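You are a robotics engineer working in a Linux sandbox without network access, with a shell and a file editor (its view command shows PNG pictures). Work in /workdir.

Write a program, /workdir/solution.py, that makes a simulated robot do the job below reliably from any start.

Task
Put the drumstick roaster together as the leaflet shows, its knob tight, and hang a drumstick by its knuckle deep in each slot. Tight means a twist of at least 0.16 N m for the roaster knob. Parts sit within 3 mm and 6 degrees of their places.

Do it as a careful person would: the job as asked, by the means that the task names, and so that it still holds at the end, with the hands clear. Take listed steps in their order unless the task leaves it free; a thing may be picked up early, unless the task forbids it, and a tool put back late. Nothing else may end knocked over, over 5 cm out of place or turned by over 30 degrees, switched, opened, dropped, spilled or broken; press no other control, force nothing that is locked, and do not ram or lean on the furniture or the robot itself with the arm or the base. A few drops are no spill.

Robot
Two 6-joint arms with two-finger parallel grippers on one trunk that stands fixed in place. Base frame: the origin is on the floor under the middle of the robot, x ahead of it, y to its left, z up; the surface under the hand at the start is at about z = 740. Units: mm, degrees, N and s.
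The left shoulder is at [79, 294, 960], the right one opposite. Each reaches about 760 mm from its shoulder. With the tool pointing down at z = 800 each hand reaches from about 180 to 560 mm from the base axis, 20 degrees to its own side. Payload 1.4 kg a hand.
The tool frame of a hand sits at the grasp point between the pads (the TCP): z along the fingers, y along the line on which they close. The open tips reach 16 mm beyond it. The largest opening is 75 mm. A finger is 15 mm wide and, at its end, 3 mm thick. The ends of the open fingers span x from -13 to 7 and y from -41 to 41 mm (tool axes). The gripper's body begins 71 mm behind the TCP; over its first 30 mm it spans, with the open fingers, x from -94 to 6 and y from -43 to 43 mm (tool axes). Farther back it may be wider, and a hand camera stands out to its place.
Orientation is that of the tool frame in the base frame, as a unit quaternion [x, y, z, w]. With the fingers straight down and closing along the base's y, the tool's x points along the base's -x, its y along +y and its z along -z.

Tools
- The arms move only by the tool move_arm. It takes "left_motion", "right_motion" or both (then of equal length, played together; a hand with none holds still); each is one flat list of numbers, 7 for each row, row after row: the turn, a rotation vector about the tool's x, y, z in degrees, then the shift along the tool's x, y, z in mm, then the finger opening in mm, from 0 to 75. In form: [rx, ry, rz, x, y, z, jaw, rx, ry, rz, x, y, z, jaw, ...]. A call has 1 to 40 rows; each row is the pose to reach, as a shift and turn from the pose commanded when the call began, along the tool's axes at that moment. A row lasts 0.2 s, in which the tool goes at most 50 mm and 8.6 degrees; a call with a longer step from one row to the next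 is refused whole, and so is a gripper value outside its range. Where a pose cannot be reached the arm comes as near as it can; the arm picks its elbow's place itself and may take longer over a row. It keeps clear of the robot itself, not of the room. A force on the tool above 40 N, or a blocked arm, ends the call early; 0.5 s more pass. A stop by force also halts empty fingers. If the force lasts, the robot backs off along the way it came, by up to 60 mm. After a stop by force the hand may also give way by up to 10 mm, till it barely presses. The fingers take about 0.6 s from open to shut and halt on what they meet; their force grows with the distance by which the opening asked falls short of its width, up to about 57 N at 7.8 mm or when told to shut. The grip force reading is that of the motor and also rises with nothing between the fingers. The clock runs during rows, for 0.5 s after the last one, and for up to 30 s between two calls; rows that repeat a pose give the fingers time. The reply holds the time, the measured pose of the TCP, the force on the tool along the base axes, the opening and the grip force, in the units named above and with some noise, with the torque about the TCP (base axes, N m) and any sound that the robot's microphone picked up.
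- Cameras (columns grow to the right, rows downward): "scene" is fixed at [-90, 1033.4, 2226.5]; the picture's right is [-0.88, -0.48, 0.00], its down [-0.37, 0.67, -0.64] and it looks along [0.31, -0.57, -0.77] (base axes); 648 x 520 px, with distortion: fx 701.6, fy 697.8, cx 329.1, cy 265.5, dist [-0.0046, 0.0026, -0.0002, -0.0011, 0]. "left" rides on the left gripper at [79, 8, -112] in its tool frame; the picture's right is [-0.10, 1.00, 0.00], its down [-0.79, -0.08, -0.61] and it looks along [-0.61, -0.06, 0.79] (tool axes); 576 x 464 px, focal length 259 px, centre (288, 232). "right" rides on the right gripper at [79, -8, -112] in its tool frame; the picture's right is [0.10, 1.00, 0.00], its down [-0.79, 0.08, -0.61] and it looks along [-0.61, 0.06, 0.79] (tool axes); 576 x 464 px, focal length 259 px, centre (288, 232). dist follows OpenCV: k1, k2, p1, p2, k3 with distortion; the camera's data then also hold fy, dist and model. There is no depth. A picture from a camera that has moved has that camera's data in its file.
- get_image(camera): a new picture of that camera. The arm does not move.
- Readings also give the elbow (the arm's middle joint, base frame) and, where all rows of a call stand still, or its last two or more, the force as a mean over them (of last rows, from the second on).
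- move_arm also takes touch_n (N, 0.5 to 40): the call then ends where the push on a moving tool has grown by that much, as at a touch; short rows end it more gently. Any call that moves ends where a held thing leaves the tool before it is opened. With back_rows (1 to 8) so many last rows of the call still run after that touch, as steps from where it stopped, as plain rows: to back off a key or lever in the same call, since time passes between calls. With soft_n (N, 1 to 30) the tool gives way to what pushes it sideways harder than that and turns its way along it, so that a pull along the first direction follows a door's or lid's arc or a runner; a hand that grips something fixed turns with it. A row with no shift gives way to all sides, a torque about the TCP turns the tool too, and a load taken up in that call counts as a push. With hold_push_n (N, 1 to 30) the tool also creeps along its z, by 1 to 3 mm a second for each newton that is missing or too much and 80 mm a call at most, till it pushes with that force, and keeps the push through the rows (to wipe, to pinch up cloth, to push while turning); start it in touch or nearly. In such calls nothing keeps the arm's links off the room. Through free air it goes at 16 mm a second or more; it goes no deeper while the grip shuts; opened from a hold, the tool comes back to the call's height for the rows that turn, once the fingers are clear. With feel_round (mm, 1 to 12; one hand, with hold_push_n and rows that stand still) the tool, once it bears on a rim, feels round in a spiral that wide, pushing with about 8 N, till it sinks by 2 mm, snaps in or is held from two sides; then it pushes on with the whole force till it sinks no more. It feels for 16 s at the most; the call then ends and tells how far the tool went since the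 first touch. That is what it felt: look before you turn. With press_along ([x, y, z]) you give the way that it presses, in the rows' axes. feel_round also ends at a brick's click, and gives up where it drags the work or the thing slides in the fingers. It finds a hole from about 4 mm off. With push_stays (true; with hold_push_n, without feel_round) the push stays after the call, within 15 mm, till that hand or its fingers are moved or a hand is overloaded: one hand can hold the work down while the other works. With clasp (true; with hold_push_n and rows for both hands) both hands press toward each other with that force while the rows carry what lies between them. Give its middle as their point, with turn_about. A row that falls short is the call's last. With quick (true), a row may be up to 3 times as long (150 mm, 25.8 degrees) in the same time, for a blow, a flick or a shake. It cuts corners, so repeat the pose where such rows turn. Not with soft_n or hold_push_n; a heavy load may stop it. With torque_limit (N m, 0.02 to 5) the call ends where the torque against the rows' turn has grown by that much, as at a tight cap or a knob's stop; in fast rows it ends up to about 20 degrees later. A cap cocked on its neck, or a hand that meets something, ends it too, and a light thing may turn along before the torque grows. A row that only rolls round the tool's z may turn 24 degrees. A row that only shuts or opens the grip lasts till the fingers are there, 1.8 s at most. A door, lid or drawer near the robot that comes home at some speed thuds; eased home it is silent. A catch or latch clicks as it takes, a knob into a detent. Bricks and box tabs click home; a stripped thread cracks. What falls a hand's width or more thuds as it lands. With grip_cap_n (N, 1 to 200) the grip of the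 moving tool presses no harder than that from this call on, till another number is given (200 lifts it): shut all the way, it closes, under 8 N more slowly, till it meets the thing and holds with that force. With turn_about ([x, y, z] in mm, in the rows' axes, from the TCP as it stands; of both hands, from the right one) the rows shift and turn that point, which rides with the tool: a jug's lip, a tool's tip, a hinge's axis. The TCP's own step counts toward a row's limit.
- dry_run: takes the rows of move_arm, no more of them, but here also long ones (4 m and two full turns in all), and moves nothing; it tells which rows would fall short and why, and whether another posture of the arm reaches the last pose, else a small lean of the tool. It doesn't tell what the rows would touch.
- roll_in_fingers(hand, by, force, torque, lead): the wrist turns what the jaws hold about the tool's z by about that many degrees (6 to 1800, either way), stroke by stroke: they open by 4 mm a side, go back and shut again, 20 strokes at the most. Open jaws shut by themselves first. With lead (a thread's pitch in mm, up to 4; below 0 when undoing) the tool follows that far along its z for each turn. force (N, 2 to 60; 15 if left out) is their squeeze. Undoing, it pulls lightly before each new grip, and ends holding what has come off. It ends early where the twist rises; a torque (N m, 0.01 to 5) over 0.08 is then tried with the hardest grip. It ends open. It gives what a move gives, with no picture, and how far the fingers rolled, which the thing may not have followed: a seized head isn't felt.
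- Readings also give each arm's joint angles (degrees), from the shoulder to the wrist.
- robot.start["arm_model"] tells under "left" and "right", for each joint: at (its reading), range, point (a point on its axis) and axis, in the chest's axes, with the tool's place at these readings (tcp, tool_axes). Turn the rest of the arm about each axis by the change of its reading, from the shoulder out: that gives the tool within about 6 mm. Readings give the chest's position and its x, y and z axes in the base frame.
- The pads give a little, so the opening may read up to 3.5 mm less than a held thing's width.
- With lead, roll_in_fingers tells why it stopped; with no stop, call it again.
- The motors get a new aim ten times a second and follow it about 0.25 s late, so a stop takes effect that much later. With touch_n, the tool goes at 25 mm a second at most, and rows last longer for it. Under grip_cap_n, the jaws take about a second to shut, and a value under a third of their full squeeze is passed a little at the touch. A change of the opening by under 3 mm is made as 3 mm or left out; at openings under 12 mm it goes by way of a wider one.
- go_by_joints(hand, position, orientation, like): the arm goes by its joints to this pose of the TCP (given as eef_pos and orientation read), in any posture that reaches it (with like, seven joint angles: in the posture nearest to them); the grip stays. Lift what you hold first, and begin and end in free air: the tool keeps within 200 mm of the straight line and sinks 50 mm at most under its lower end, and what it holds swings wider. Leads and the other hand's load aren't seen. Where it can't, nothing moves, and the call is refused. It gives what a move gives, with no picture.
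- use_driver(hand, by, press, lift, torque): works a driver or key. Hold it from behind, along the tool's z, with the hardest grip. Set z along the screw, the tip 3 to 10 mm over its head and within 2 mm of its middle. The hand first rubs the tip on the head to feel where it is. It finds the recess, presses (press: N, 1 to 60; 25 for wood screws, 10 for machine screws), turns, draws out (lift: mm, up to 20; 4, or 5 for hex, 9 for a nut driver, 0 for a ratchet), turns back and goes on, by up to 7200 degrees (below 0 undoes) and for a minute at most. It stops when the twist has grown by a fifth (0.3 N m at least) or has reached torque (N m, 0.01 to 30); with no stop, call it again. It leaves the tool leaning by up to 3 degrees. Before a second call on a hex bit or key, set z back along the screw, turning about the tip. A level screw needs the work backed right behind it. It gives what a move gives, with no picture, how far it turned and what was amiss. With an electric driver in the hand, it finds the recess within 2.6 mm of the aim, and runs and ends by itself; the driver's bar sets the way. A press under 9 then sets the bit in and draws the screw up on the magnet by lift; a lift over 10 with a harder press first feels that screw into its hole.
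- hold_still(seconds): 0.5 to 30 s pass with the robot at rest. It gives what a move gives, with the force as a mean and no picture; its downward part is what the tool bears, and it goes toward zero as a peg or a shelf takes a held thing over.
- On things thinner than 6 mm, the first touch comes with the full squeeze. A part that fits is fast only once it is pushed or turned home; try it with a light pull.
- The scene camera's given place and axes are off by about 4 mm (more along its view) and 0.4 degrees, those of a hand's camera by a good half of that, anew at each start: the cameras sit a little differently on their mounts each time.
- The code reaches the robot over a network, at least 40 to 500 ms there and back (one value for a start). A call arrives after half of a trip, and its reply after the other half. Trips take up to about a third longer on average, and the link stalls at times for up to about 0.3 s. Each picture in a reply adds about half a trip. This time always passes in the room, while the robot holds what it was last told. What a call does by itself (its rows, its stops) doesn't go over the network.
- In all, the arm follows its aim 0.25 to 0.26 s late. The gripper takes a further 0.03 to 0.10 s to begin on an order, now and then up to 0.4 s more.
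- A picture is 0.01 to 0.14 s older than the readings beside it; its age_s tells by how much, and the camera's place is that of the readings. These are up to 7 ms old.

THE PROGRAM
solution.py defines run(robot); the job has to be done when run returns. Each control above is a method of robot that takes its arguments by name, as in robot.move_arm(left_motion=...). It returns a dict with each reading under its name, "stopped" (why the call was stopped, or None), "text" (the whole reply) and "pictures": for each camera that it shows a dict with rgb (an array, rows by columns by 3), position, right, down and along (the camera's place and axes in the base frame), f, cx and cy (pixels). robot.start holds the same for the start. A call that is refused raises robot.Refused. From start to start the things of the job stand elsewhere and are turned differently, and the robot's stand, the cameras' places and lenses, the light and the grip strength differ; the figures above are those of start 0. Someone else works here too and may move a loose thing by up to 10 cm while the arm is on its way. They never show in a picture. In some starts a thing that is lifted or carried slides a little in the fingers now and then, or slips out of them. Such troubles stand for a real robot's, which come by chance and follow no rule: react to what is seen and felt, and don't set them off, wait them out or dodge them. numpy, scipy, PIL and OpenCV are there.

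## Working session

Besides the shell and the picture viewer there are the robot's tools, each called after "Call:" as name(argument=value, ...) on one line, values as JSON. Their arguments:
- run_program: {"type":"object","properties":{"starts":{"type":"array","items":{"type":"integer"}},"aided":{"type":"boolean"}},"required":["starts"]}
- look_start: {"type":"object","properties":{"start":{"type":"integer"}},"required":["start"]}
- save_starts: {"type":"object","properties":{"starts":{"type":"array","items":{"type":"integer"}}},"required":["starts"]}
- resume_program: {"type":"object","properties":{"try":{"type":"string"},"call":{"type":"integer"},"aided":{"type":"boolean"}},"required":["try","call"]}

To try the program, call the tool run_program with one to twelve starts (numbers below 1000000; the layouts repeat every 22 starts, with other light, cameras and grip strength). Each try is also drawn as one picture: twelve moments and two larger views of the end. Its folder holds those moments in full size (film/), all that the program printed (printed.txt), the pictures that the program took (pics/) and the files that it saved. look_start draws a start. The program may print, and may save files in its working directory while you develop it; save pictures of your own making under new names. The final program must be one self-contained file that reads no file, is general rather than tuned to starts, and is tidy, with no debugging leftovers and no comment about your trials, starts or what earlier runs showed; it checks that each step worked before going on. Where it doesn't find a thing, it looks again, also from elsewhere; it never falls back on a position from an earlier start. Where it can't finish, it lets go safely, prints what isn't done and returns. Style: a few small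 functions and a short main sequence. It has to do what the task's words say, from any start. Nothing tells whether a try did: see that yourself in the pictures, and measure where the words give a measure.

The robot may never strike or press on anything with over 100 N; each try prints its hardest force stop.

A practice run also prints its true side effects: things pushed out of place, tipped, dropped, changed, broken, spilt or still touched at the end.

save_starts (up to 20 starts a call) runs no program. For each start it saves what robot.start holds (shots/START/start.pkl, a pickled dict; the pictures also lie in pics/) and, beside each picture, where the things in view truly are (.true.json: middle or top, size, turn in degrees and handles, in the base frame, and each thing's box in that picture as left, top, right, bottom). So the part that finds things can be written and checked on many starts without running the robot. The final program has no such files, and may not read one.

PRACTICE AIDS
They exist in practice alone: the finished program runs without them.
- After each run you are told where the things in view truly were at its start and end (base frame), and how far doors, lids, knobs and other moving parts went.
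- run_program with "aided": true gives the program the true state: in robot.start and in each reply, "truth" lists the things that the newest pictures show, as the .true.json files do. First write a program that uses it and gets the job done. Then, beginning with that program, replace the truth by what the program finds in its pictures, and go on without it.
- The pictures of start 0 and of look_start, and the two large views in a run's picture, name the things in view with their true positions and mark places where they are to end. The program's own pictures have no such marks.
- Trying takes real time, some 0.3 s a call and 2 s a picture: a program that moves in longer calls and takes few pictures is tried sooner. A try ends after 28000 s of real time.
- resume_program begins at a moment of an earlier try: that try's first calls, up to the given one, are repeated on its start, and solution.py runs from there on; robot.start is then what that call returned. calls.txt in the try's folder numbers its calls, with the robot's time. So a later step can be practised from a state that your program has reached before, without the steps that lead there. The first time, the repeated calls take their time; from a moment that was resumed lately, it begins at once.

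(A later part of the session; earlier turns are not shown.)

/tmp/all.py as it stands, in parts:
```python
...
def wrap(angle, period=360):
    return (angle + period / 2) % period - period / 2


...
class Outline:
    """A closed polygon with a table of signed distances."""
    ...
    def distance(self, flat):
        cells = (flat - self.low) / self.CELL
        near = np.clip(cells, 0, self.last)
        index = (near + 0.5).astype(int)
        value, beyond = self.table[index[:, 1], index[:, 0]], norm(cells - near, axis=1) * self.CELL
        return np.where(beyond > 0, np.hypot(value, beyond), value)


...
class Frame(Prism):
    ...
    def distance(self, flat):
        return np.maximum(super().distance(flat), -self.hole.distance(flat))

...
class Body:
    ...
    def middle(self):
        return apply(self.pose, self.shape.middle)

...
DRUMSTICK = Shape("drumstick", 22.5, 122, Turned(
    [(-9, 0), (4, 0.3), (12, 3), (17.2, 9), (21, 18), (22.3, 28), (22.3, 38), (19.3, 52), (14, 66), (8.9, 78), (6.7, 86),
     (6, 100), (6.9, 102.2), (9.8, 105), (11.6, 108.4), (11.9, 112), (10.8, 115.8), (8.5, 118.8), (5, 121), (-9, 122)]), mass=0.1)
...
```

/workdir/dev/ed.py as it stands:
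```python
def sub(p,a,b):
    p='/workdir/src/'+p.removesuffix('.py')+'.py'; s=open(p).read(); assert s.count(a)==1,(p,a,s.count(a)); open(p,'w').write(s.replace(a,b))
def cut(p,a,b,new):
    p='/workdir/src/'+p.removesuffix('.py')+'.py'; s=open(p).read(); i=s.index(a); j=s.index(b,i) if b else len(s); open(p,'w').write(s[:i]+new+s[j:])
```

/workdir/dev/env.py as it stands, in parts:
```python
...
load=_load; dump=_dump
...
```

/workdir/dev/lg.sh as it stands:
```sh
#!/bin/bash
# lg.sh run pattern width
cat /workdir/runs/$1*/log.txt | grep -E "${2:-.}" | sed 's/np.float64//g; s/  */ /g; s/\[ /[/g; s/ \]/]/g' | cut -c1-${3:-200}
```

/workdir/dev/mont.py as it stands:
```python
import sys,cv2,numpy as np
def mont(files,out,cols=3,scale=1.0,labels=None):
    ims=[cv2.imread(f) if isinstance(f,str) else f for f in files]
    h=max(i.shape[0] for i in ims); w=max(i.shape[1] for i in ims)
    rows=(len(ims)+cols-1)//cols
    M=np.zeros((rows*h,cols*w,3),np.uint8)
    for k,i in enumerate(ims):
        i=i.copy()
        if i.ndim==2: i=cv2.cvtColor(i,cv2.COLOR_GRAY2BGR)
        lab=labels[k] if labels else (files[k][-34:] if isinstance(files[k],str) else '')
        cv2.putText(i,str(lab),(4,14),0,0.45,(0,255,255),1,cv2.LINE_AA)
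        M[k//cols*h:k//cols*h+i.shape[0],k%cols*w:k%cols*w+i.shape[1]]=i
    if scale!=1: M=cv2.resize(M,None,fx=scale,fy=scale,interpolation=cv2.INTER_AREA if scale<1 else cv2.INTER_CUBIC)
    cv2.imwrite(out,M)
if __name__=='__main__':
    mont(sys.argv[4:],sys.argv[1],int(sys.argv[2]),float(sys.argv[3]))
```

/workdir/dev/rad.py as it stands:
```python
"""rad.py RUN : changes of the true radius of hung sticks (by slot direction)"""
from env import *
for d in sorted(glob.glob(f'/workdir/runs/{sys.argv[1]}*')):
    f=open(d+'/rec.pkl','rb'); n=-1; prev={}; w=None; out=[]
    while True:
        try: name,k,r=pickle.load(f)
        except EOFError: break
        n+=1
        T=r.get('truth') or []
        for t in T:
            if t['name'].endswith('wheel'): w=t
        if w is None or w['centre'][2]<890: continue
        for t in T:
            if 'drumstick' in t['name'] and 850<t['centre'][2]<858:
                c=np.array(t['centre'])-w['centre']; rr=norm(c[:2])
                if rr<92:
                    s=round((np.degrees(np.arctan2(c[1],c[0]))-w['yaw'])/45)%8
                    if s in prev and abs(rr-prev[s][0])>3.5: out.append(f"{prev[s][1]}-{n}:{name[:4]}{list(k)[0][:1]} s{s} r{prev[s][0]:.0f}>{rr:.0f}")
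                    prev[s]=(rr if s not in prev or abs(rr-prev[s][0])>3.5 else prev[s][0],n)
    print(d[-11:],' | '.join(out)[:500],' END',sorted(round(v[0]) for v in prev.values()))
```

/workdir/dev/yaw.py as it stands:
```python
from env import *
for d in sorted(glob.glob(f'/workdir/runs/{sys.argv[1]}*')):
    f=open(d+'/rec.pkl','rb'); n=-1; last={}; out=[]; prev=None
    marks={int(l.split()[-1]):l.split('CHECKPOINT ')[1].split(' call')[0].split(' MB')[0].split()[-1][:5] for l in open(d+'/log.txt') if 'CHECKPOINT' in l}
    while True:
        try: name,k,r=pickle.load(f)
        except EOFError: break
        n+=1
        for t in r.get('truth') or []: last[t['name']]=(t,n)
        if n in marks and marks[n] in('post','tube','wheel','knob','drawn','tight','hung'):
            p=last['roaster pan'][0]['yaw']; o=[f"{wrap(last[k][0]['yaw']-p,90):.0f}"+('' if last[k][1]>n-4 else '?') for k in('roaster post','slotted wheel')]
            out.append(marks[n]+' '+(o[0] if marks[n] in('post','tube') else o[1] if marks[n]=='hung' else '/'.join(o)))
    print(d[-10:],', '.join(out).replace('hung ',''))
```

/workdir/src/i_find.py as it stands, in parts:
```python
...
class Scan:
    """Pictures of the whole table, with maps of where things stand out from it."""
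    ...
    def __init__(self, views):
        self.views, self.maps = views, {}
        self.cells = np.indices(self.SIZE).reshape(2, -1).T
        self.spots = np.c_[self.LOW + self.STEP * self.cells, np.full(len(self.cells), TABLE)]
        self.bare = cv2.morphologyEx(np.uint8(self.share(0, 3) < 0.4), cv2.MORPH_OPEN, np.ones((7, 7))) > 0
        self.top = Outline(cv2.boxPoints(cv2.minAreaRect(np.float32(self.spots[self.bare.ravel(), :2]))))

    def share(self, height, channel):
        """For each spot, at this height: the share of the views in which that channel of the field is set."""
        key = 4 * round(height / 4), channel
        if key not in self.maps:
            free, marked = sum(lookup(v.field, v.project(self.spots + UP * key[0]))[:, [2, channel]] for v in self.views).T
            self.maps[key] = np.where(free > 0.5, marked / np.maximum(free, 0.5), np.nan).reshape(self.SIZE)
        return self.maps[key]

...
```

View /workdir/start0/pics/000_right.png

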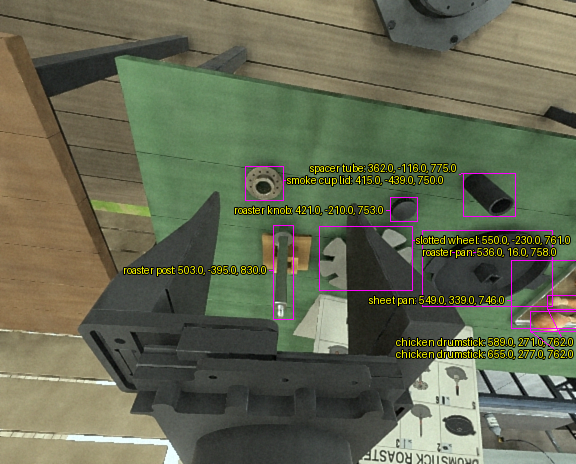

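```bash
cd /workdir; python dev/rad.py 041; python dev/yaw.py 041; P='TROUBLE|gripped|true|put down|PLAN|locate'; dev/lg.sh 041_start91 "$P" 170 | grep -v wheel | sed -n 1,40p; echo; for s in 97 80 81; do dev/lg.sh 041_start$s "$P" 170 | grep -B4 -E "TROUBLE.*(isn't|didn't)"; echo; done
```

```text
041_start79   END [65, 66, 66, 66, 67, 67, 67, 67]
041_start80   END [66, 66, 66, 66, 66, 67, 67, 67]
041_start81   END [66, 66, 66, 67, 67, 67, 67, 68]
041_start82   END [66, 66, 66, 66, 66, 66, 67, 67]
041_start91   END [65, 65, 66, 66, 66, 67, 67, 67]
041_start97   END [66, 66, 66, 66, 66, 66, 67, 67]
41_start79 post 3, tube 2, wheel 2/1, knob 2/1, drawn 6/11, tight -1/4, 4, 3, 3, 3, 3, 3, 3, 3
41_start80 post 0, tube 0, wheel 0/-1, knob -1/-1, drawn -2/-1, tight 0/0, 0, 1, 1, 1, 2, 2, 0, 1
41_start81 post -1, tube 0, wheel 0/0, knob 0/0, drawn 5/11, tight -2/3, 0, 1, 0, 3, 1, 0, 0, 0
41_start82 post 4, tube 3, wheel 3/1, knob 3/1, drawn 4/2, tight -1/-3, -3, -2, -2, -2, -1, -1, -1, -2
41_start91 post 2, tube 1, wheel 1/1, knob 1/1, drawn 0/5, tight 0/4, 4, 5, 4, 4, 5, 5, 5, 4
41_start97 post 1, tube 0, wheel 1/1, knob 0/1, drawn 3/8, tight -3/2, 2, 2, 2, 2, 0, 0, -1, 0
[38 78s 146c] PLAN roaster post right 6.13 tool z [0.58 0.33 -0.74] at [557.68 -456.88 752.75] None
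[41 113s 147c] locate roaster post 0.56 [-6.27 -6.08 -0.08 -1.83 2.78 -0.7]
[41 113s 147c] true: post [546.0, -469.0, 753.0] err [4.57 6.82 4.91] tilt 94/91.1 yaw 33/138
[43 116s 147c] locate roaster post 0.58 [-0.6 -0.43 2.39 0.51 -0.76 0.18]
[43 116s 147c] true: post [546.0, -469.0, 753.0] err [4.16 6.18 5.85] tilt 94/92.0 yaw 33/149
[49 129s 147c] gripped 15.2 52.0 [-0.25 1.27 -1.04 0.25 0.1 -0.12]
[51 132s 152c] locate roaster post 0.54 [4.35 1.7 -1.83 -0.83 -1.19 -0.11]
[51 132s 152c] true: post [548.0, -469.0, 795.0] err [8.21 7.95 2.2] tilt 94/92.8 yaw -18/149
[51 132s 152c] TROUBLE the roaster post can't be brought to its place as it is held [('fit_part', 1638), ('best_way', 1396)]
[55 146s 153c] locate roaster post 0.59 [2. 0.7 -1.76 1.06 -0.58 -1.39]
[55 146s 153c] true: post [471.0, -278.0, 857.0] err [5.73 9.32 2.61] tilt 46/45.7 yaw 100/-78
[56 150s 153c] put down [3.39 0.48 7.47 0.59 -0.73 -0.32]
[95 230s 193c] PLAN roaster post right 5.91 tool z [0.66 -0.11 -0.75] at [441. -322.21 754.02] None
[98 265s 193c] locate roaster post 0.38 [-0.15 -0.26 -1.23 0.47 1.13 -1.49]
[98 265s 193c] true: post [433.0, -332.0, 753.0] err [8.51 11.79 1.72] tilt 94/92.5 yaw -20/-128
[100 269s 194c] locate roaster post 0.41 [-0.01 0.35 0.87 -0.42 -0.97 1.37]
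[100 269s 194c] true: post [433.0, -332.0, 753.0] err [7.88 10.06 0.93] tilt 94/93.6 yaw -20/-134
[107 285s 194c] gripped 15.7 52.0 [0.67 0.17 0.27 -0.03 -0.11 0.05]
[109 288s 194c] locate roaster post 0.64 [0.7 -0.29 -1.23 -2.55 1.55 -0.07]
[109 288s 194c] true: post [436.0, -331.0, 796.0] err [8. 9.18 -0.3] tilt 94/93.4 yaw 49/-144
[109 288s 194c] TROUBLE the roaster post can't be brought to its place as it is held [('fit_part', 1638), ('best_way', 1396)]
[113 297s 195c] locate roaster post 0.56 [-1.31 -0.47 -0.38 0.53 -0.56 -0.9]
[113 297s 195c] true: post [408.0, -439.0, 862.0] err [9.41 7.63 1.12] tilt 46/45.4 yaw 66/-108
[114 301s 195c] put down [2.86 -0.21 3.99 0.02 -0.59 -0.14]
[153 382s 261c] PLAN roaster post right 4.29 tool z [0.16 -0.64 -0.75] at [394.34 -404.88 754.26] None
[156 418s 261c] locate roaster post 0.42 [-0.26 25.62 5.99 3.09 0.93 -1.43]
[156 418s 261c] true: post [383.0, -414.0, 753.0] err [13.2 35.45 12.33] tilt 94/90.4 yaw 13/-168
[158 427s 262c] locate roaster post 0.29 [-3.17 -3.32 12.24 -1.18 -0.36 1.05]
[158 427s 262c] true: post [383.0, -414.0, 753.0] err [8.44 31.7 22.64] tilt 94/91.7 yaw 13/-172
[158 427s 262c] TROUBLE the roaster post isn't where it should be [('fit_part', 1637), ('fetch', 1545), ('take_hold', 1518), ('locate', 1135), ('check', 1121)]
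[196 509s 327c] PLAN roaster post right 4.38 tool z [0.24 -0.61 -0.75] at [393.72 -405.42 753.52] None
[199 544s 327c] locate roaster post 0.54 [0.73 1.17 0.12 0.02 -0.01 -0.29]
[199 544s 327c] true: post [383.0, -414.0, 753.0] err [11.9 9.87 0.68] tilt 94/93.4 yaw 13/161
[201 552s 328c] locate roaster post 0.6 [-0.05 -0.9 0.37 -0.19 -0.05 0.11]
[201 552s 328c] true: post [383.0, -414.0, 753.0] err [11.69 8.91 0.73] tilt 94/93.6 yaw 13/160
[208 566s 328c] gripped 15.6 52.3 [-2.08 -0.31 2.8 -0.64 1.01 0.52]
[210 569s 328c] locate roaster post 0.68 [1.41 -2.93 -3.22 -0.21 0.61 0.28]
[210 569s 328c] true: post [384.0, -416.0, 791.0] err [11.71 6.41 -3.54] tilt 94/93.7 yaw 13/162
[213 582s 329c] locate roaster post 0.62 [-0.72 0.39 0.24 0.24 -0.42 -0.51]
[213 582s 329c] true: post [544.0, 4.0, 890.0] err [1.8 12.99 -1.21] tilt 2/1.7 yaw -89/-180

[99 242s 174c] locate roaster post 0.38 [30.04 9.67 -9.46 -1.18 -0.56 -2.14]
[99 242s 174c] true: post [362.0, -338.0, 753.0] err [39.4 18.08 -4.64] tilt 94/93.0 yaw -160/-162
[101 248s 175c] locate roaster post 0.24 [-13.57 -5.06 6.97 1.11 0.2 2.31]
[101 248s 175c] true: post [362.0, -338.0, 753.0] err [29.23 14.39 0.58] tilt 94/94.1 yaw -160/-160
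[101 248s 175c] TROUBLE the roaster post isn't where it should be [('fit_part', 1637), ('fetch', 1545), ('take_hold', 1518), ('locate', 1135), ('check', 1121)]
--
[519 1257s 258c] true: stick [412.0, 94.0, 762.0] err [-0.4 13.71 1.22] tilt 97/98.4 yaw -37/86
[526 1271s 258c] gripped 42.5 13.7 [1.12 0.07 0.48 -0.02 0.05 -0.11]
[531 1285s 261c] locate drumstick 0.16 [-18.29 -47.37 -1.15 -78.95 32.57 -29.69]
[531 1285s 261c] true: stick [454.0, -70.0, 861.0] err [20.1 73.93 34.99] tilt 114/54.8 yaw 56/45
[531 1285s 261c] TROUBLE the drumstick isn't where it should be [('hang_one', 2028), ('hand_over', 1905), ('locate', 1135), ('check', 1121)]

[41 116s 448c] true: post [308.0, -421.0, 830.0] err [72.99 723.27 -72.61] tilt 0/92.7 yaw -4/167
[43 122s 448c] locate roaster post 0.56 [3.83 -0.33 -7.18 2.73 -0.22 0.87]
[43 122s 448c] true: post [308.0, -421.0, 830.0] err [75.46 723.16 -75.46] tilt 0/90.0 yaw -4/175
[50 138s 448c] gripped 0.0 42.5 [0.82 0.43 2.95 -0.05 -0.28 0.18]
[52 142s 448c] TROUBLE the fingers didn't close well on the roaster post [('fit_part', 1637), ('fetch', 1545), ('take_hold', 1522), ('close_on', 1533)]

[103 230s 117c] true: e cup [513.0, -85.0, 796.0] err [-16.45 -10.36 0.32] tilt 0/1.5 yaw 152/-173 | post [514.0, -85.0, 838.0] err [-15.72 -9.99 0.91] tilt 0/0.8 yaw 176
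[103 230s 118c] PLAN smoke cup lid right 3.29 tool z [0.36 0.35 -0.86] at [322.07 -250.41 750.38] None
[106 239s 119c] locate smoke cup lid 0.09 [11.34 18.63 9.82 0.48 0.29 0.]
[106 239s 119c] true: p lid [355.0, -165.0, 750.0] err [-21.54 -66.87 10.2] tilt 0/0.4 yaw -160/0
[106 239s 119c] TROUBLE the smoke cup lid isn't where it should be [('fit_part', 1637), ('fetch', 1545), ('take_hold', 1514), ('locate', 1135), ('check', 1121)]
```

```bash
cd /workdir; python - <<'E'
import cv2,numpy as np
f=['041_start91/snap/0100','041_start91/snap/0158','041_start97/snap/0101','041_start80/snap/0043']
ims=[cv2.imread(f'/workdir/runs/{x}_locate.jpg') for x in f]
cv2.imwrite('/workdir/viz/a.png',np.vstack([np.hstack(ims[:2]),np.hstack(ims[2:])]))
E
dev/lg.sh 041_start80 'FOUND|AGAIN|NOW' 260 | head -3
```

```text
[38 80s 443c] FOUND pan 0.63 heel 0.80 tick 0.70 tick 0.64 tick 0.62 tick 0.57 tick 0.51 tick 0.52 tick 0.47 tray 0.56 flet 0.68 cup 0.52 lid 0.51 knob 0.52 post 0.52 tube 0.48 rest 0.00
[90 230s 470c] AGAIN pan 0.63 heel 0.81 tick 0.65 tick 0.64 tick 0.62 tick 0.59 tick 0.54 tick 0.53 tick 0.33 tray 0.56 flet 0.00 cup 0.54 lid 0.49 knob 0.50 post 0.43 tube 0.42 rest 0.00
[90 230s 534c] NOW pan 0.63 heel 0.81 tick 0.65 tick 0.64 tick 0.62 tick 0.59 tray 0.56 rest 0.00 tick 0.69 tick 0.67 tick 0.63 tick 0.56 flet 0.68 lder 0.82 lid 0.75 tube 0.70 cup 0.70 post 0.62 knob 0.62 1
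```

View /workdir/viz/a.png

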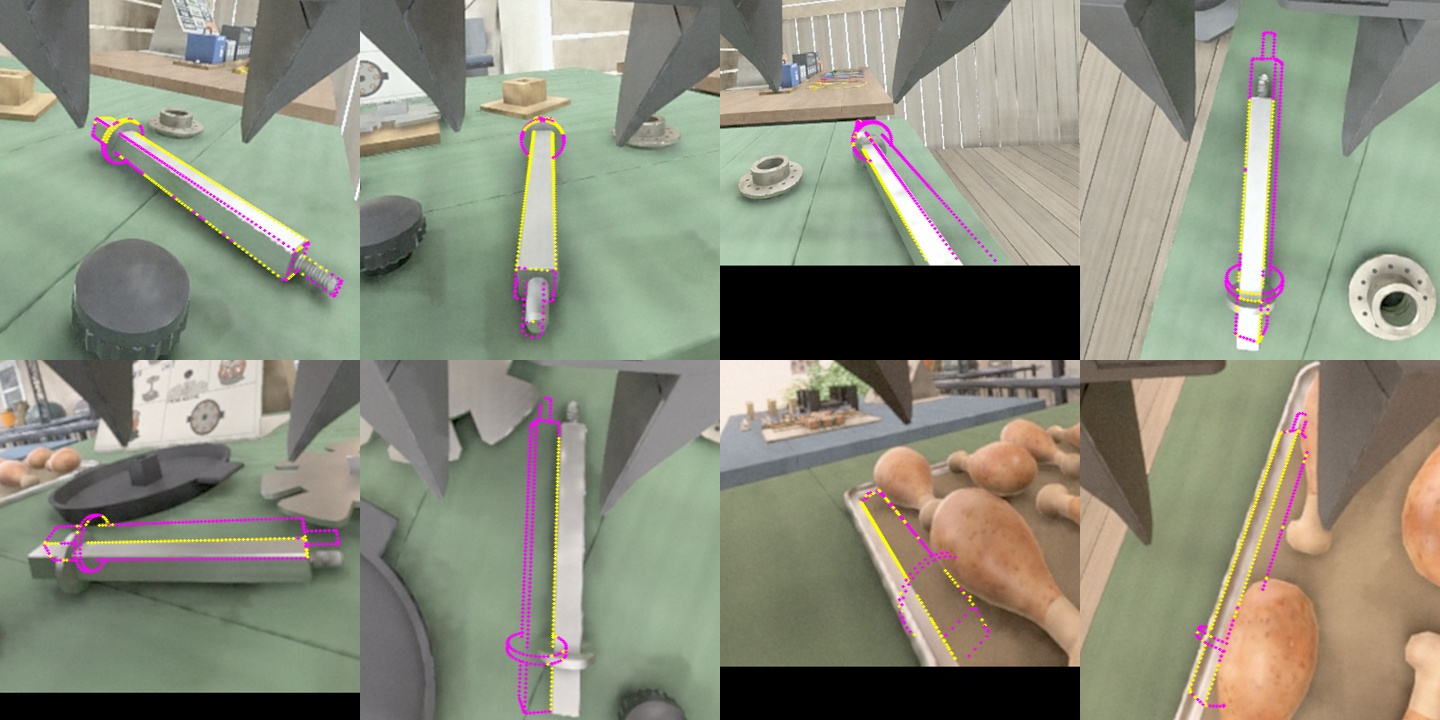

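```bash
cd /workdir/dev; cat ../src/e_view.py; python - <<'E'
from env import *
ims=[]
for f in ('cp_38','cp_90'):
    cell,_,_=load(f'/workdir/runs/041_start80/{f}.pkl'); s=cell.scan
    print([(b.shape.name[-4:],b.middle.round().astype(int).tolist()) for b in cell.things if b.shape is not DRUMSTICK], s.top.__dict__.get('corners'))
    m=np.nan_to_num(s.share(0,3),nan=.5); im=np.dstack([m,m,m])*255; im[s.bare]=(0,160,0); im[(s.top.distance(s.spots[:,:2])>0).reshape(s.SIZE)]*=(.5,.5,1)
    ims.append(im[::-1,::-1].astype(np.uint8))
    if f=='cp_38': pics=[cv2.resize(v.rgb[:,:,::-1],(255,205)) for v in s.views]
cv2.imwrite('/workdir/viz/a.png',np.vstack([np.hstack(ims)]+[np.hstack(pics[k:k+4]) for k in (0,4,8,12)]))
E
```

```text
# ---------------------------------------------------------------- pictures

TINTS = np.float32([(1, 0), (-1, -1), (0, 1)])


class View:
    """A hand camera's picture and the pose that it was taken from."""

    def __init__(self, picture, chain, angles, swing, opening, load=0):
        self.rgb, self.focal = picture["rgb"], picture["f"]
        self.centre = np.array([picture["cx"], picture["cy"]]) - 0.5
        self.chain, self.angles, self.load, self.gripper = chain, angles, load, gripper(opening)
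        self.slack = np.r_[-SWING_PLAY * swing, np.zeros(5)]
        self.spread = VIEW_SPREAD
        self.from_readings()

    def from_readings(self):
        self.true_angles = self.angles + self.chain.bend(self.angles, self.load) + self.slack
        self.pose = self.chain.camera(self.chain.forward(self.true_angles)[0])

    @property
    def eye(self):
        return self.pose[:3, 3]

    @property
    def hand(self):
        return Body(self.gripper, self.pose @ inverse(self.chain.camera(np.eye(4))))

    def project(self, points):
        local = (points - self.eye) @ self.pose[:3, :3]
        return local[..., :2] / np.maximum(local[..., 2:], 1e-3) * self.focal + self.centre

    def rays(self, pixels):
        return unit(np.c_[(pixels - self.centre) / self.focal, np.ones(len(pixels))]) @ self.pose[:3, :3].T

    def slopes(self, points):
        """How the points' pixels change as the points move."""
        local = (points - self.eye) @ self.pose[:3, :3]
        flat = np.concatenate([np.tile(np.eye(2), (len(local), 1, 1)), -local[:, :2, None] / local[:, 2:, None]], 2)
        return flat @ self.pose[:3, :3].T * (self.focal / local[:, 2, None, None])

    def inside(self, pixels, margin=3):
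        return ((pixels > margin) & (pixels < np.array(self.rgb.shape[1::-1]) - 1 - margin)).all(-1)

    def free_mask(self):
        """The pixels that the hand doesn't cover."""
        mask, hand = np.ones(self.rgb.shape[:2], np.uint8), self.hand
        for solid in hand.shape.solids:
            corners = apply(hand.pose, np.maximum(solid.corners, (-999, -999, -140)))
            cv2.fillConvexPoly(mask, cv2.convexHull(np.int32(np.clip(self.project(corners), -4000, 4000))), 0)
        return cv2.erode(mask, np.ones((9, 9)), borderValue=0)

    def logs(self):
        return cv2.GaussianBlur(np.log(self.rgb.astype(np.float32) + 14), (0, 0), 0.6)

    def table_tint(self):
        tints = self.logs[::2, ::2] @ TINTS
        green = (tints < -0.1).all(2) & (abs(tints[..., 0] - tints[..., 1]) < 0.25)
        return np.float32(np.median(tints[green], axis=0) if green.sum() > 500 else (-0.3, -0.3))

    def tints(self, logs):
        """The redness and blueness of colours, as compared with the green table."""
        return np.moveaxis(logs @ TINTS - self.table_tint, -1, 0)

    def field(self):
        """For each pixel: its edge's strength along the doubled direction, whether it is free, stands out, and is meat."""
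        channels = self.logs @ np.float32([(1 / 3, 0.35, 0.2), (1 / 3, -0.35, 0.2), (1 / 3, 0, -0.4)])
        dx, dy = (cv2.Sobel(channels, cv2.CV_32F, k, 1 - k, scale=1 / 8) for k in (1, 0))
        xx, yy, xy = (cv2.GaussianBlur((a * b).sum(2), (0, 0), 1.2) for a, b in ((dx, dx), (dy, dy), (dx, dy)))
        free, power = self.free_mask(), xx + yy + 0.025 ** 2
        red, blue = self.tints(cv2.GaussianBlur(self.logs, (0, 0), 1))
        odd = cv2.dilate(np.uint8((red > 0.15) | (power > 0.04 ** 2)), np.ones((7, 7)))
        meat = (red > 0.45) & (red - blue > 0.4)
        return np.float32(np.dstack([(xx - yy) / power, 2 * xy / power, 1 + 0 * xx, odd, meat]) * free[..., None])


def lookup(image, pixels):
    """The image's values at pixels of any layout."""
    flat = np.float32(pixels).reshape(-1, 2)
    padded = np.resize(flat, (len(flat) // 1024 + 1, 1024, 2))
    values = cv2.remap(image, padded, None, cv2.INTER_LINEAR, borderMode=cv2.BORDER_REPLICATE)
    return values.reshape(-1, *image.shape[2:])[:len(flat)].reshape(pixels.shape[:-1] + image.shape[2:])


def twist_slopes(slopes, arms):
    """Slopes by a point's shift, widened to slopes by a shift and turn about a centre `arms` away."""
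    return np.concatenate([slopes, -slopes @ cross_matrix(arms) * RAD], -1)


# ---------------------------------------------------------------- self-calibration

def find_features(view):
    sift = cv2.SIFT_create(contrastThreshold=0.012, enable_precise_upscale=True)
    keys, words = sift.detectAndCompute(cv2.cvtColor(view.rgb, cv2.COLOR_RGB2GRAY), view.free_mask())
    pixels = np.array([key.pt for key in keys]).reshape(-1, 2)
    words = np.zeros((0, 128), np.float32) if words is None else words
    return pixels, np.sqrt(words / words.sum(1, keepdims=True)), np.array([key.size for key in keys])


def match_features(views, features, tolerance):
    """Index pairs of features that look alike and whose rays pass within the tolerance (radians)."""
    firsts = np.cumsum([0] + [len(f[0]) for f in features])
    for i, j in itertools.combinations(range(len(views)), 2):
        if norm(views[i].eye - views[j].eye) < 15 or min(len(features[k][0]) for k in (i, j)) < 10:
            continue
        rays, others = (views[k].rays(features[k][0]) for k in (i, j))
        apart = abs(unit(np.cross(rays, views[j].eye - views[i].eye)) @ others.T)
        alike = features[i][1] @ features[j][1].T * (apart < max(tolerance, 0.03))
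        rows, best = np.arange(len(rays)), alike.argmax(1)
        second, first = np.partition(alike, -2, axis=1)[:, -2:].T
        good = (alike.argmax(0)[best] == rows) & (1 - first < 0.55 * (1 - second)) & (first > 0.9)
        rows = rows[good & (apart[rows, best] < tolerance)]
        if tolerance > 0.03 and len(rows) > 10:
            flat = [(features[k][0][r] - views[k].centre) / views[k].focal for k, r in ((i, rows), (j, best[rows]))]
            agree = cv2.findEssentialMat(*flat, np.eye(3), cv2.RANSAC, 0.999, 1 / views[i].focal)[1]
            rows = rows[:0] if agree is None else rows[agree.ravel() > 0]
        if len(rows) > 10:
            yield np.c_[firsts[i] + rows, firsts[j] + best[rows]]


def find_landmarks(views, features, tolerance):
    """Points seen in several views: their places, and view, point, pixel and spread of each sighting."""
    pairs = np.vstack([np.zeros((0, 2), int), *match_features(views, features, tolerance)])
    view = np.repeat(np.arange(len(views)), [len(f[0]) for f in features])
    pixels, sizes = (np.concatenate([f[k] for f in features]) for k in (0, 2))
    point = connected_components(coo_matrix((np.ones(len(pairs)), pairs.T), (len(view),) * 2), False)[1]
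    eyes = np.array([v.eye for v in views])[view]
    rays = np.vstack([v.rays(f[0]) for v, f in zip(views, features)])
    across = np.eye(3) - rays[:, :, None] * rays[:, None]
    places = np.linalg.solve(sum_by(point, across) + 1e-9 * np.eye(3), sum_by(point, across @ eyes[:, :, None]))[..., 0]
    depth = ((places[point] - eyes) * rays).sum(1)
    astray = (depth < 150) | (norm(unit(places[point] - eyes) - rays, axis=1) > 2 * tolerance)
    good = (np.bincount(point) >= 3) & (np.bincount(point, astray) == 0)
    keep = good[point]
    return places[good], view[keep], np.cumsum(good)[point[keep]] - 1, pixels[keep], 0.2 + 0.04 * sizes[keep]


def sum_by(index, values, count=None):
    sums = np.zeros((count or index.max() + 1,) + values.shape[1:])
    np.add.at(sums, index, values)
    return sums


def camera_slopes(view):
    """How the camera shifts and turns with each of the arm's errors."""
    by_joint = view.chain.slopes(view.true_angles, view.eye)
    terms = view.chain.error_terms(view.angles, view.load)
    return np.hstack([by_joint * term for term in terms] + [block_diag(*[view.pose[:3, :3]] * 2)])


def adjust(views, chains, landmarks, blur):
    """Bundle adjustment of the arms' errors, a small own error of each view, and the landmarks."""
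    places, view, point, pixels, spread = landmarks
    count, size = len(views), len(ARM_ERRORS)
    spreads = np.concatenate([chain.spreads for chain in chains] + [view.spread for view in views])
    own = np.zeros((count, 6))
    for step in range(10):
        gaps, slopes = np.zeros((len(view), 2, 1)), np.zeros((len(view), 2, 6))
        mixing = np.hstack([np.zeros((6 * count, size * len(chains))), np.eye(6 * count)])
        for k, v in enumerate(views):
            v.from_readings()
            v.pose, seen, first = moved(v.pose, own[k, :3], own[k, 3:]), places[point[view == k]], size * chains.index(v.chain)
            gaps[view == k, :, 0] = v.project(seen) - pixels[view == k]
            slopes[view == k] = -twist_slopes(v.slopes(seen), seen - v.eye)
            mixing[6 * k:6 * k + 6, first:first + size] = camera_slopes(v)
        scale = 2 * spread + blur * 0.5 ** step
        weighted = slopes.transpose(0, 2, 1) / (spread ** 2 * (1 + (gaps ** 2).sum((1, 2)) / scale ** 2))[:, None, None]
        blocks, pulls = weighted @ slopes, weighted @ gaps
        loose = np.linalg.inv(sum_by(point, blocks[:, :3, :3]) + 1e-7 * np.eye(3))
        links = sum_by(point * count + view, -blocks[:, :, :3], len(places) * count).reshape(len(places), -1, 3)
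        point_pulls = sum_by(point, -pulls[:, :3])
        stiff = block_diag(*sum_by(view, blocks, count)) - np.tensordot(links @ loose, links, ([0, 2], [0, 2]))
        pull = sum_by(view, pulls, count).ravel() - (links @ loose @ point_pulls).sum(0).ravel()
        state = np.concatenate([chain.errors - chain.expected for chain in chains] + [own.ravel()])
        change = -np.linalg.solve(mixing.T @ stiff @ mixing + np.diag(spreads ** -2.0), mixing.T @ pull + state / spreads ** 2)
        places -= (loose @ (point_pulls + (mixing @ change @ links)[..., None]))[..., 0]
        own += change[size * len(chains):].reshape(-1, 6)
        for k, chain in enumerate(chains):
            chain.errors += change[size * k:size * k + size]


def calibrate(views):
    """Work out the arms' errors from overlapping pictures; gives the landmarks."""
    features, chains = [find_features(view) for view in views], list(dict.fromkeys(v.chain for v in views))
    for tolerance in (0.15, 0.02, 0.006):
        landmarks = find_landmarks(views, features, tolerance)
        if len(landmarks[0]) < 30:
            break
        adjust(views, chains, landmarks, 100 * tolerance)
    return landmarks[0]


[(' pan', [542, -54, 758]), ('heel', [532, -279, 764]), ('tray', [515, 279, 746]), ('flet', [210, 392, 872]), (' cup', [761, -158, 776]), (' lid', [700, 13, 761]), ('knob', [540, -280, 755]), ('post', [384, 302, 757]), ('tube', [768, -232, 755]), ('rest', [532, -279, 746])] [[  66.51  399.85]
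 [ 791.21 -663.04]
 [1035.29 -496.62]
 [ 310.59  566.27]]
[(' pan', [542, -54, 758]), ('heel', [533, -279, 763]), ('tray', [517, 283, 742]), ('rest', [532, -279, 746]), ('flet', [818, -39, 870]), ('lder', [557, -420, 759]), (' lid', [310, -211, 753]), ('tube', [298, -98, 777]), (' cup', [481, -520, 756]), ('post', [296, -423, 834]), ('knob', [345, -489, 756])] [[ 271.    538.7 ]
 [ 279.96 -670.26]
 [ 907.59 -665.61]
 [ 898.63  543.35]]
```

View /workdir/viz/a.png

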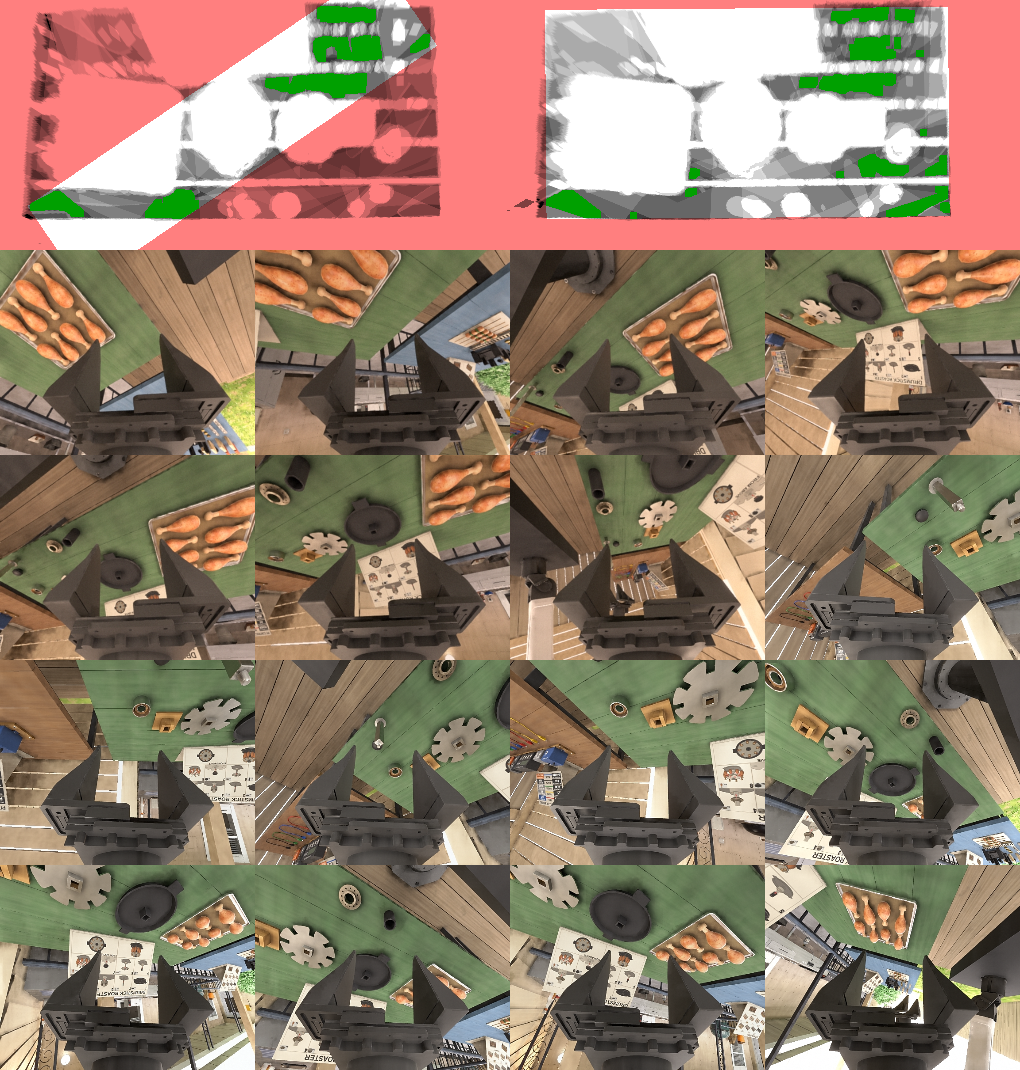

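```bash
cd /workdir/dev; grep -n "bare\|\.top\b\|field\|share(" ../src/*.py | cut -c1-150; python - <<'E'
from ed import *
sub('e_view','''whether it is free, stands out, and is meat."""''','''whether it is free, stands out, is meat, is table."""''')
sub('e_view','''        meat = (red > 0.45) & (red - blue > 0.4)
        return np.float32(np.dstack([(xx - yy) / power, 2 * xy / power, 1 + 0 * xx, odd, meat]) * free[..., None])''',
'''        meat, table = (red > 0.45) & (red - blue > 0.4), np.hypot(red, blue) < 0.17
        return np.float32(np.dstack([(xx - yy) / power, 2 * xy / power, 1 + 0 * xx, odd, meat, table]) * free[..., None])''')
sub('i_find','''        self.bare = cv2.morphologyEx(np.uint8(self.share(0, 3) < 0.4), cv2.MORPH_OPEN, np.ones((7, 7))) > 0
        self.top = Outline(cv2.boxPoints(cv2.minAreaRect(np.float32(self.spots[self.bare.ravel(), :2]))))''',
'''        bare = cv2.morphologyEx(np.uint8(self.share(0, 5) > 0.55), cv2.MORPH_OPEN, np.ones((9, 9))) > 0
        self.top = Outline(cv2.boxPoints(cv2.minAreaRect(np.float32(self.spots[bare.ravel(), :2]))))''')
E
cat > t57.py <<'E'
from env import *
ims=[]
for d in sorted(glob.glob('/workdir/runs/0[34]*')):
    cps=sorted(glob.glob(d+'/cp_*.pkl'),key=lambda f:int(f.split('_')[-1][:-4]))
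    if not cps or '039' in d: continue
    out=[]
    cell,_,_=load(cps[0]); old=cell.scan.top.corners; s=Scan(cell.scan.views)
    for c in (old,s.top.corners):
        (x,y),(w,h),a=cv2.minAreaRect(np.float32(c)); out.append(f"{x:.0f},{y:.0f} {min(w,h):.0f}x{max(w,h):.0f} {wrap(a,90):.1f}")
    print(d[-11:],' -> '.join(out),flush=True)
    m=np.nan_to_num(s.share(0,5),nan=0); im=np.dstack([m,m,m])*200+40; im[(s.top.distance(s.spots[:,:2])>0).reshape(s.SIZE)]*=(.6,.6,1)
    ims.append(cv2.resize(im[::-1,::-1].astype(np.uint8),None,fx=.5,fy=.5,interpolation=cv2.INTER_AREA))
ims+=[ims[0]*0]*(-len(ims)%4)
cv2.imwrite('/workdir/viz/a.png',np.vstack([np.hstack(ims[k:k+4]) for k in range(0,len(ims),4)]))
E
python t57.py
```

```text
../src/b_shapes.py:59:        self.bottom, self.top = bottom, top
../src/b_shapes.py:63:        high = np.maximum(self.bottom - points[:, 2], points[:, 2] - self.top)
../src/b_shapes.py:68:            for z in (self.bottom, self.top):
../src/b_shapes.py:70:            if sharp and self.top - self.bottom > 6:
../src/b_shapes.py:71:                yield line_samples(np.r_[start, self.bottom], np.r_[start, self.top], spacing)
../src/e_view.py:68:    def field(self):
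../src/i_find.py:29:        found = lookup(view.field, local[..., :2] * (view.focal / np.maximum(local[..., 2:], 1)) + np.float32(view.centre))
../src/i_find.py:35:    shown = [v for v in views if lookup(v.field, v.project(apply(body.pose, body.shape.skin)))[:, 2].mean() > 0.5]
../src/i_find.py:152:        self.bare = cv2.morphologyEx(np.uint8(self.share(0, 3) < 0.4), cv2.MORPH_OPEN, np.ones((7, 7))) > 0
../src/i_find.py:153:        self.top = Outline(cv2.boxPoints(cv2.minAreaRect(np.float32(self.spots[self.bare.ravel(), :2]))))
../src/i_find.py:155:    def share(self, height, channel):
../src/i_find.py:156:        """For each spot, at this height: the share of the views in which that channel of the field is set."""
../src/i_find.py:159:            free, marked = sum(lookup(v.field, v.project(self.spots + UP * key[0]))[:, [2, channel]] for v in self.views).T
../src/i_find.py:182:        spots = self.spots[(self.cells % stride == 0).all(1) & area.ravel() & (self.top.distance(self.spots[:, :2]) < 0)]
../src/i_find.py:187:                busy = busy[self.at(area & (self.share(point[2], 4 if shape is DRUMSTICK else 3) > 0.55), busy + point)]
../src/j_grip.py:76:    rests, top, found = rests.get(body.shape, [poses[0] for poses in RESTS[body.shape]]), cell.scan.top, []
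../src/m_knob.py:22:    inside = -cell.scan.top.distance((pan.place + shifts)[..., :2].reshape(-1, 2)).reshape(gaps.shape)
../src/n_hang.py:50:        costs += np.maximum(cell.scan.top.distance(sticks[:, :2, 3]) + 130, 0) / 40
036_start54 602,-21 638x1216 1.1 -> 599,-15 670x1311 0.6
036_start60 555,-79 642x1452 0.0 -> 572,-182 687x1311 0.0
036_start61 558,9 640x1218 -1.6 -> 573,2 688x1298 -1.0
036_start62 546,-169 644x1251 -4.1 -> 565,-156 689x1309 -3.0
036_start64 601,-15 640x1219 1.4 -> 591,-13 672x1320 0.0
036_start65 604,9 633x1228 -1.2 -> 597,2 660x1290 0.0
037_start65 605,9 631x1228 -1.3 -> 595,2 663x1290 0.0
037_start66 609,21 644x1209 0.5 -> 597,8 660x1278 0.0
037_start67 550,-129 641x1214 -1.0 -> 565,-146 689x1305 -1.2
037_start68 592,-84 638x1216 -0.8 -> 593,-90 669x1323 0.0
037_start71 585,-126 637x1212 -1.7 -> 591,-142 672x1314 -1.3
037_start72 605,-17 648x1223 1.0 -> 591,-13 672x1320 0.0
040_start73 551,-112 648x1247 -2.0 -> 567,-106 697x1313 -2.1
040_start74 594,-94 638x1215 -2.1 -> 592,-95 682x1318 -0.5
040_start75 570,-165 649x1243 1.9 -> 582,-169 689x1314 1.5
040_start76 603,-17 643x1214 0.9 -> 605,-11 672x1314 1.3
040_start77 612,16 630x1209 0.0 -> 604,8 645x1278 0.0
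040_start78 599,-87 645x1221 -0.6 -> 592,-84 669x1311 0.0
041_start79 636,-67 582x1428 0.0 -> 624,-190 606x1308 0.0
041_start80 551,-48 295x1286 34.3 -> 593,-26 653x1307 1.6
041_start81 591,-87 638x1216 -1.8 -> 596,-89 680x1315 -0.8
041_start82 557,-80 647x1453 -0.2 -> 574,-180 694x1308 0.2
041_start91 627,24 600x1221 0.0 -> 618,11 618x1272 0.0
041_start97 571,-163 653x1241 1.3 -> 584,-164 696x1310 1.3
```

View /workdir/viz/a.png

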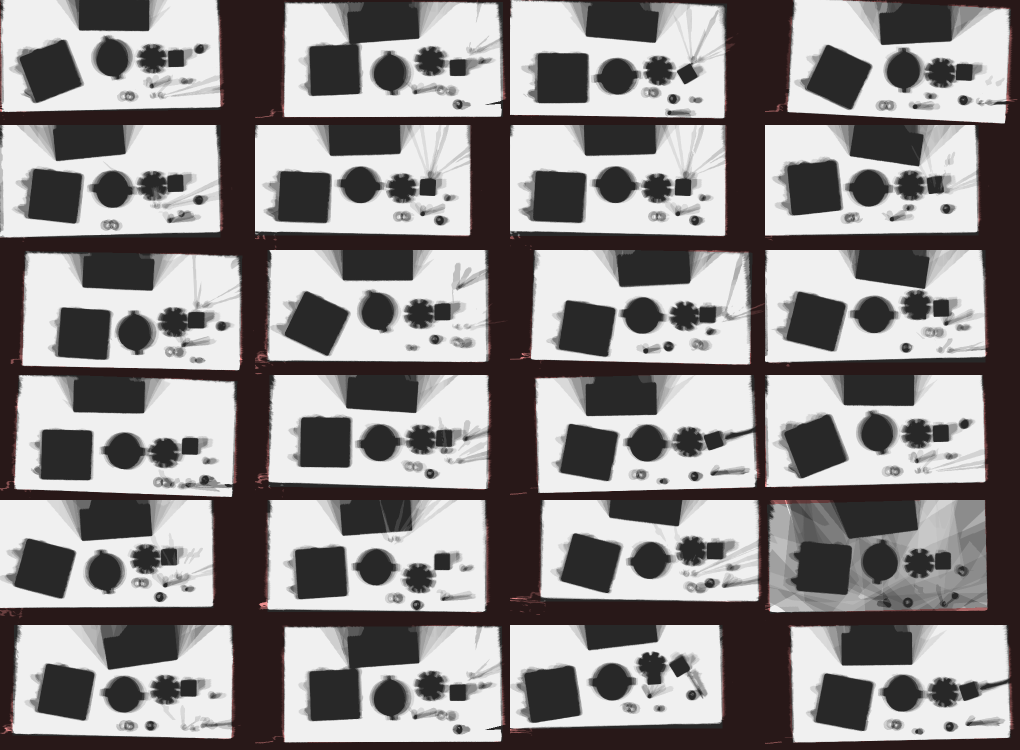

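```bash
cd /workdir && ls src dev && wc -l src/*.py && cat dev/build.sh && cat dev/x1.py | head -60
```

```text
dev:
__pycache__
around.py
ba.py
ba2.py
build.sh
dims.py
dry.py
e1.py
e60.py
e61.py
ed.py
env.py
fitkin.py
kin.py
lg.sh
lib.py
ml.py
mont.py
mv.py
off.py
old.py
rad.py
res.py
sn.py
t1.py
t10.py
t11.py
t12.py
t13.py
t14.py
t15.py
t16.py
t17.py
t18.py
t19.py
t2.py
t20.py
t21.py
t22.py
t23.py
t24.py
t25.py
t26.py
t27.py
t28.py
t29.py
t3.py
t30.py
t31.py
t32.py
t33.py
t34.py
t35.py
t36.py
t37.py
t38.py
t39.py
t4.py
t40.py
t41.py
t42.py
t43.py
t44.py
t45.py
t46.py
t47.py
t48.py
t5.py
t50.py
t51.py
t52.py
t53.py
t54.py
t55.py
t56.py
t57.py
t6.py
t7.py
t8.py
t9.py
tab.py
tail.py
x1.py
x2.py
x3.py
yaw.py

src:
a_base.py
b_shapes.py
c_parts.py
d_kin.py
e_view.py
f_fit.py
g_arm.py
h_cell.py
i_find.py
j_grip.py
k_handle.py
l_build.py
m_knob.py
n_hang.py
o_main.py
   115 src/a_base.py
   171 src/b_shapes.py
    67 src/c_parts.py
    99 src/d_kin.py
   195 src/e_view.py
   122 src/f_fit.py
   138 src/g_arm.py
   118 src/h_cell.py
   302 src/i_find.py
   113 src/j_grip.py
   151 src/k_handle.py
    90 src/l_build.py
   154 src/m_knob.py
   217 src/n_hang.py
    92 src/o_main.py
  2144 total
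#!/bin/bash
# build.sh experiment.py : source parts + dev tail + experiment
cd /workdir; cat src/*.py dev/tail.py $1 > solution.py; python -m py_compile solution.py && wc -l solution.py
_Cell=Cell
def run(robot, _run=run):
    global _R
    _R=_Rec(robot); _run(_R); log('END')
```

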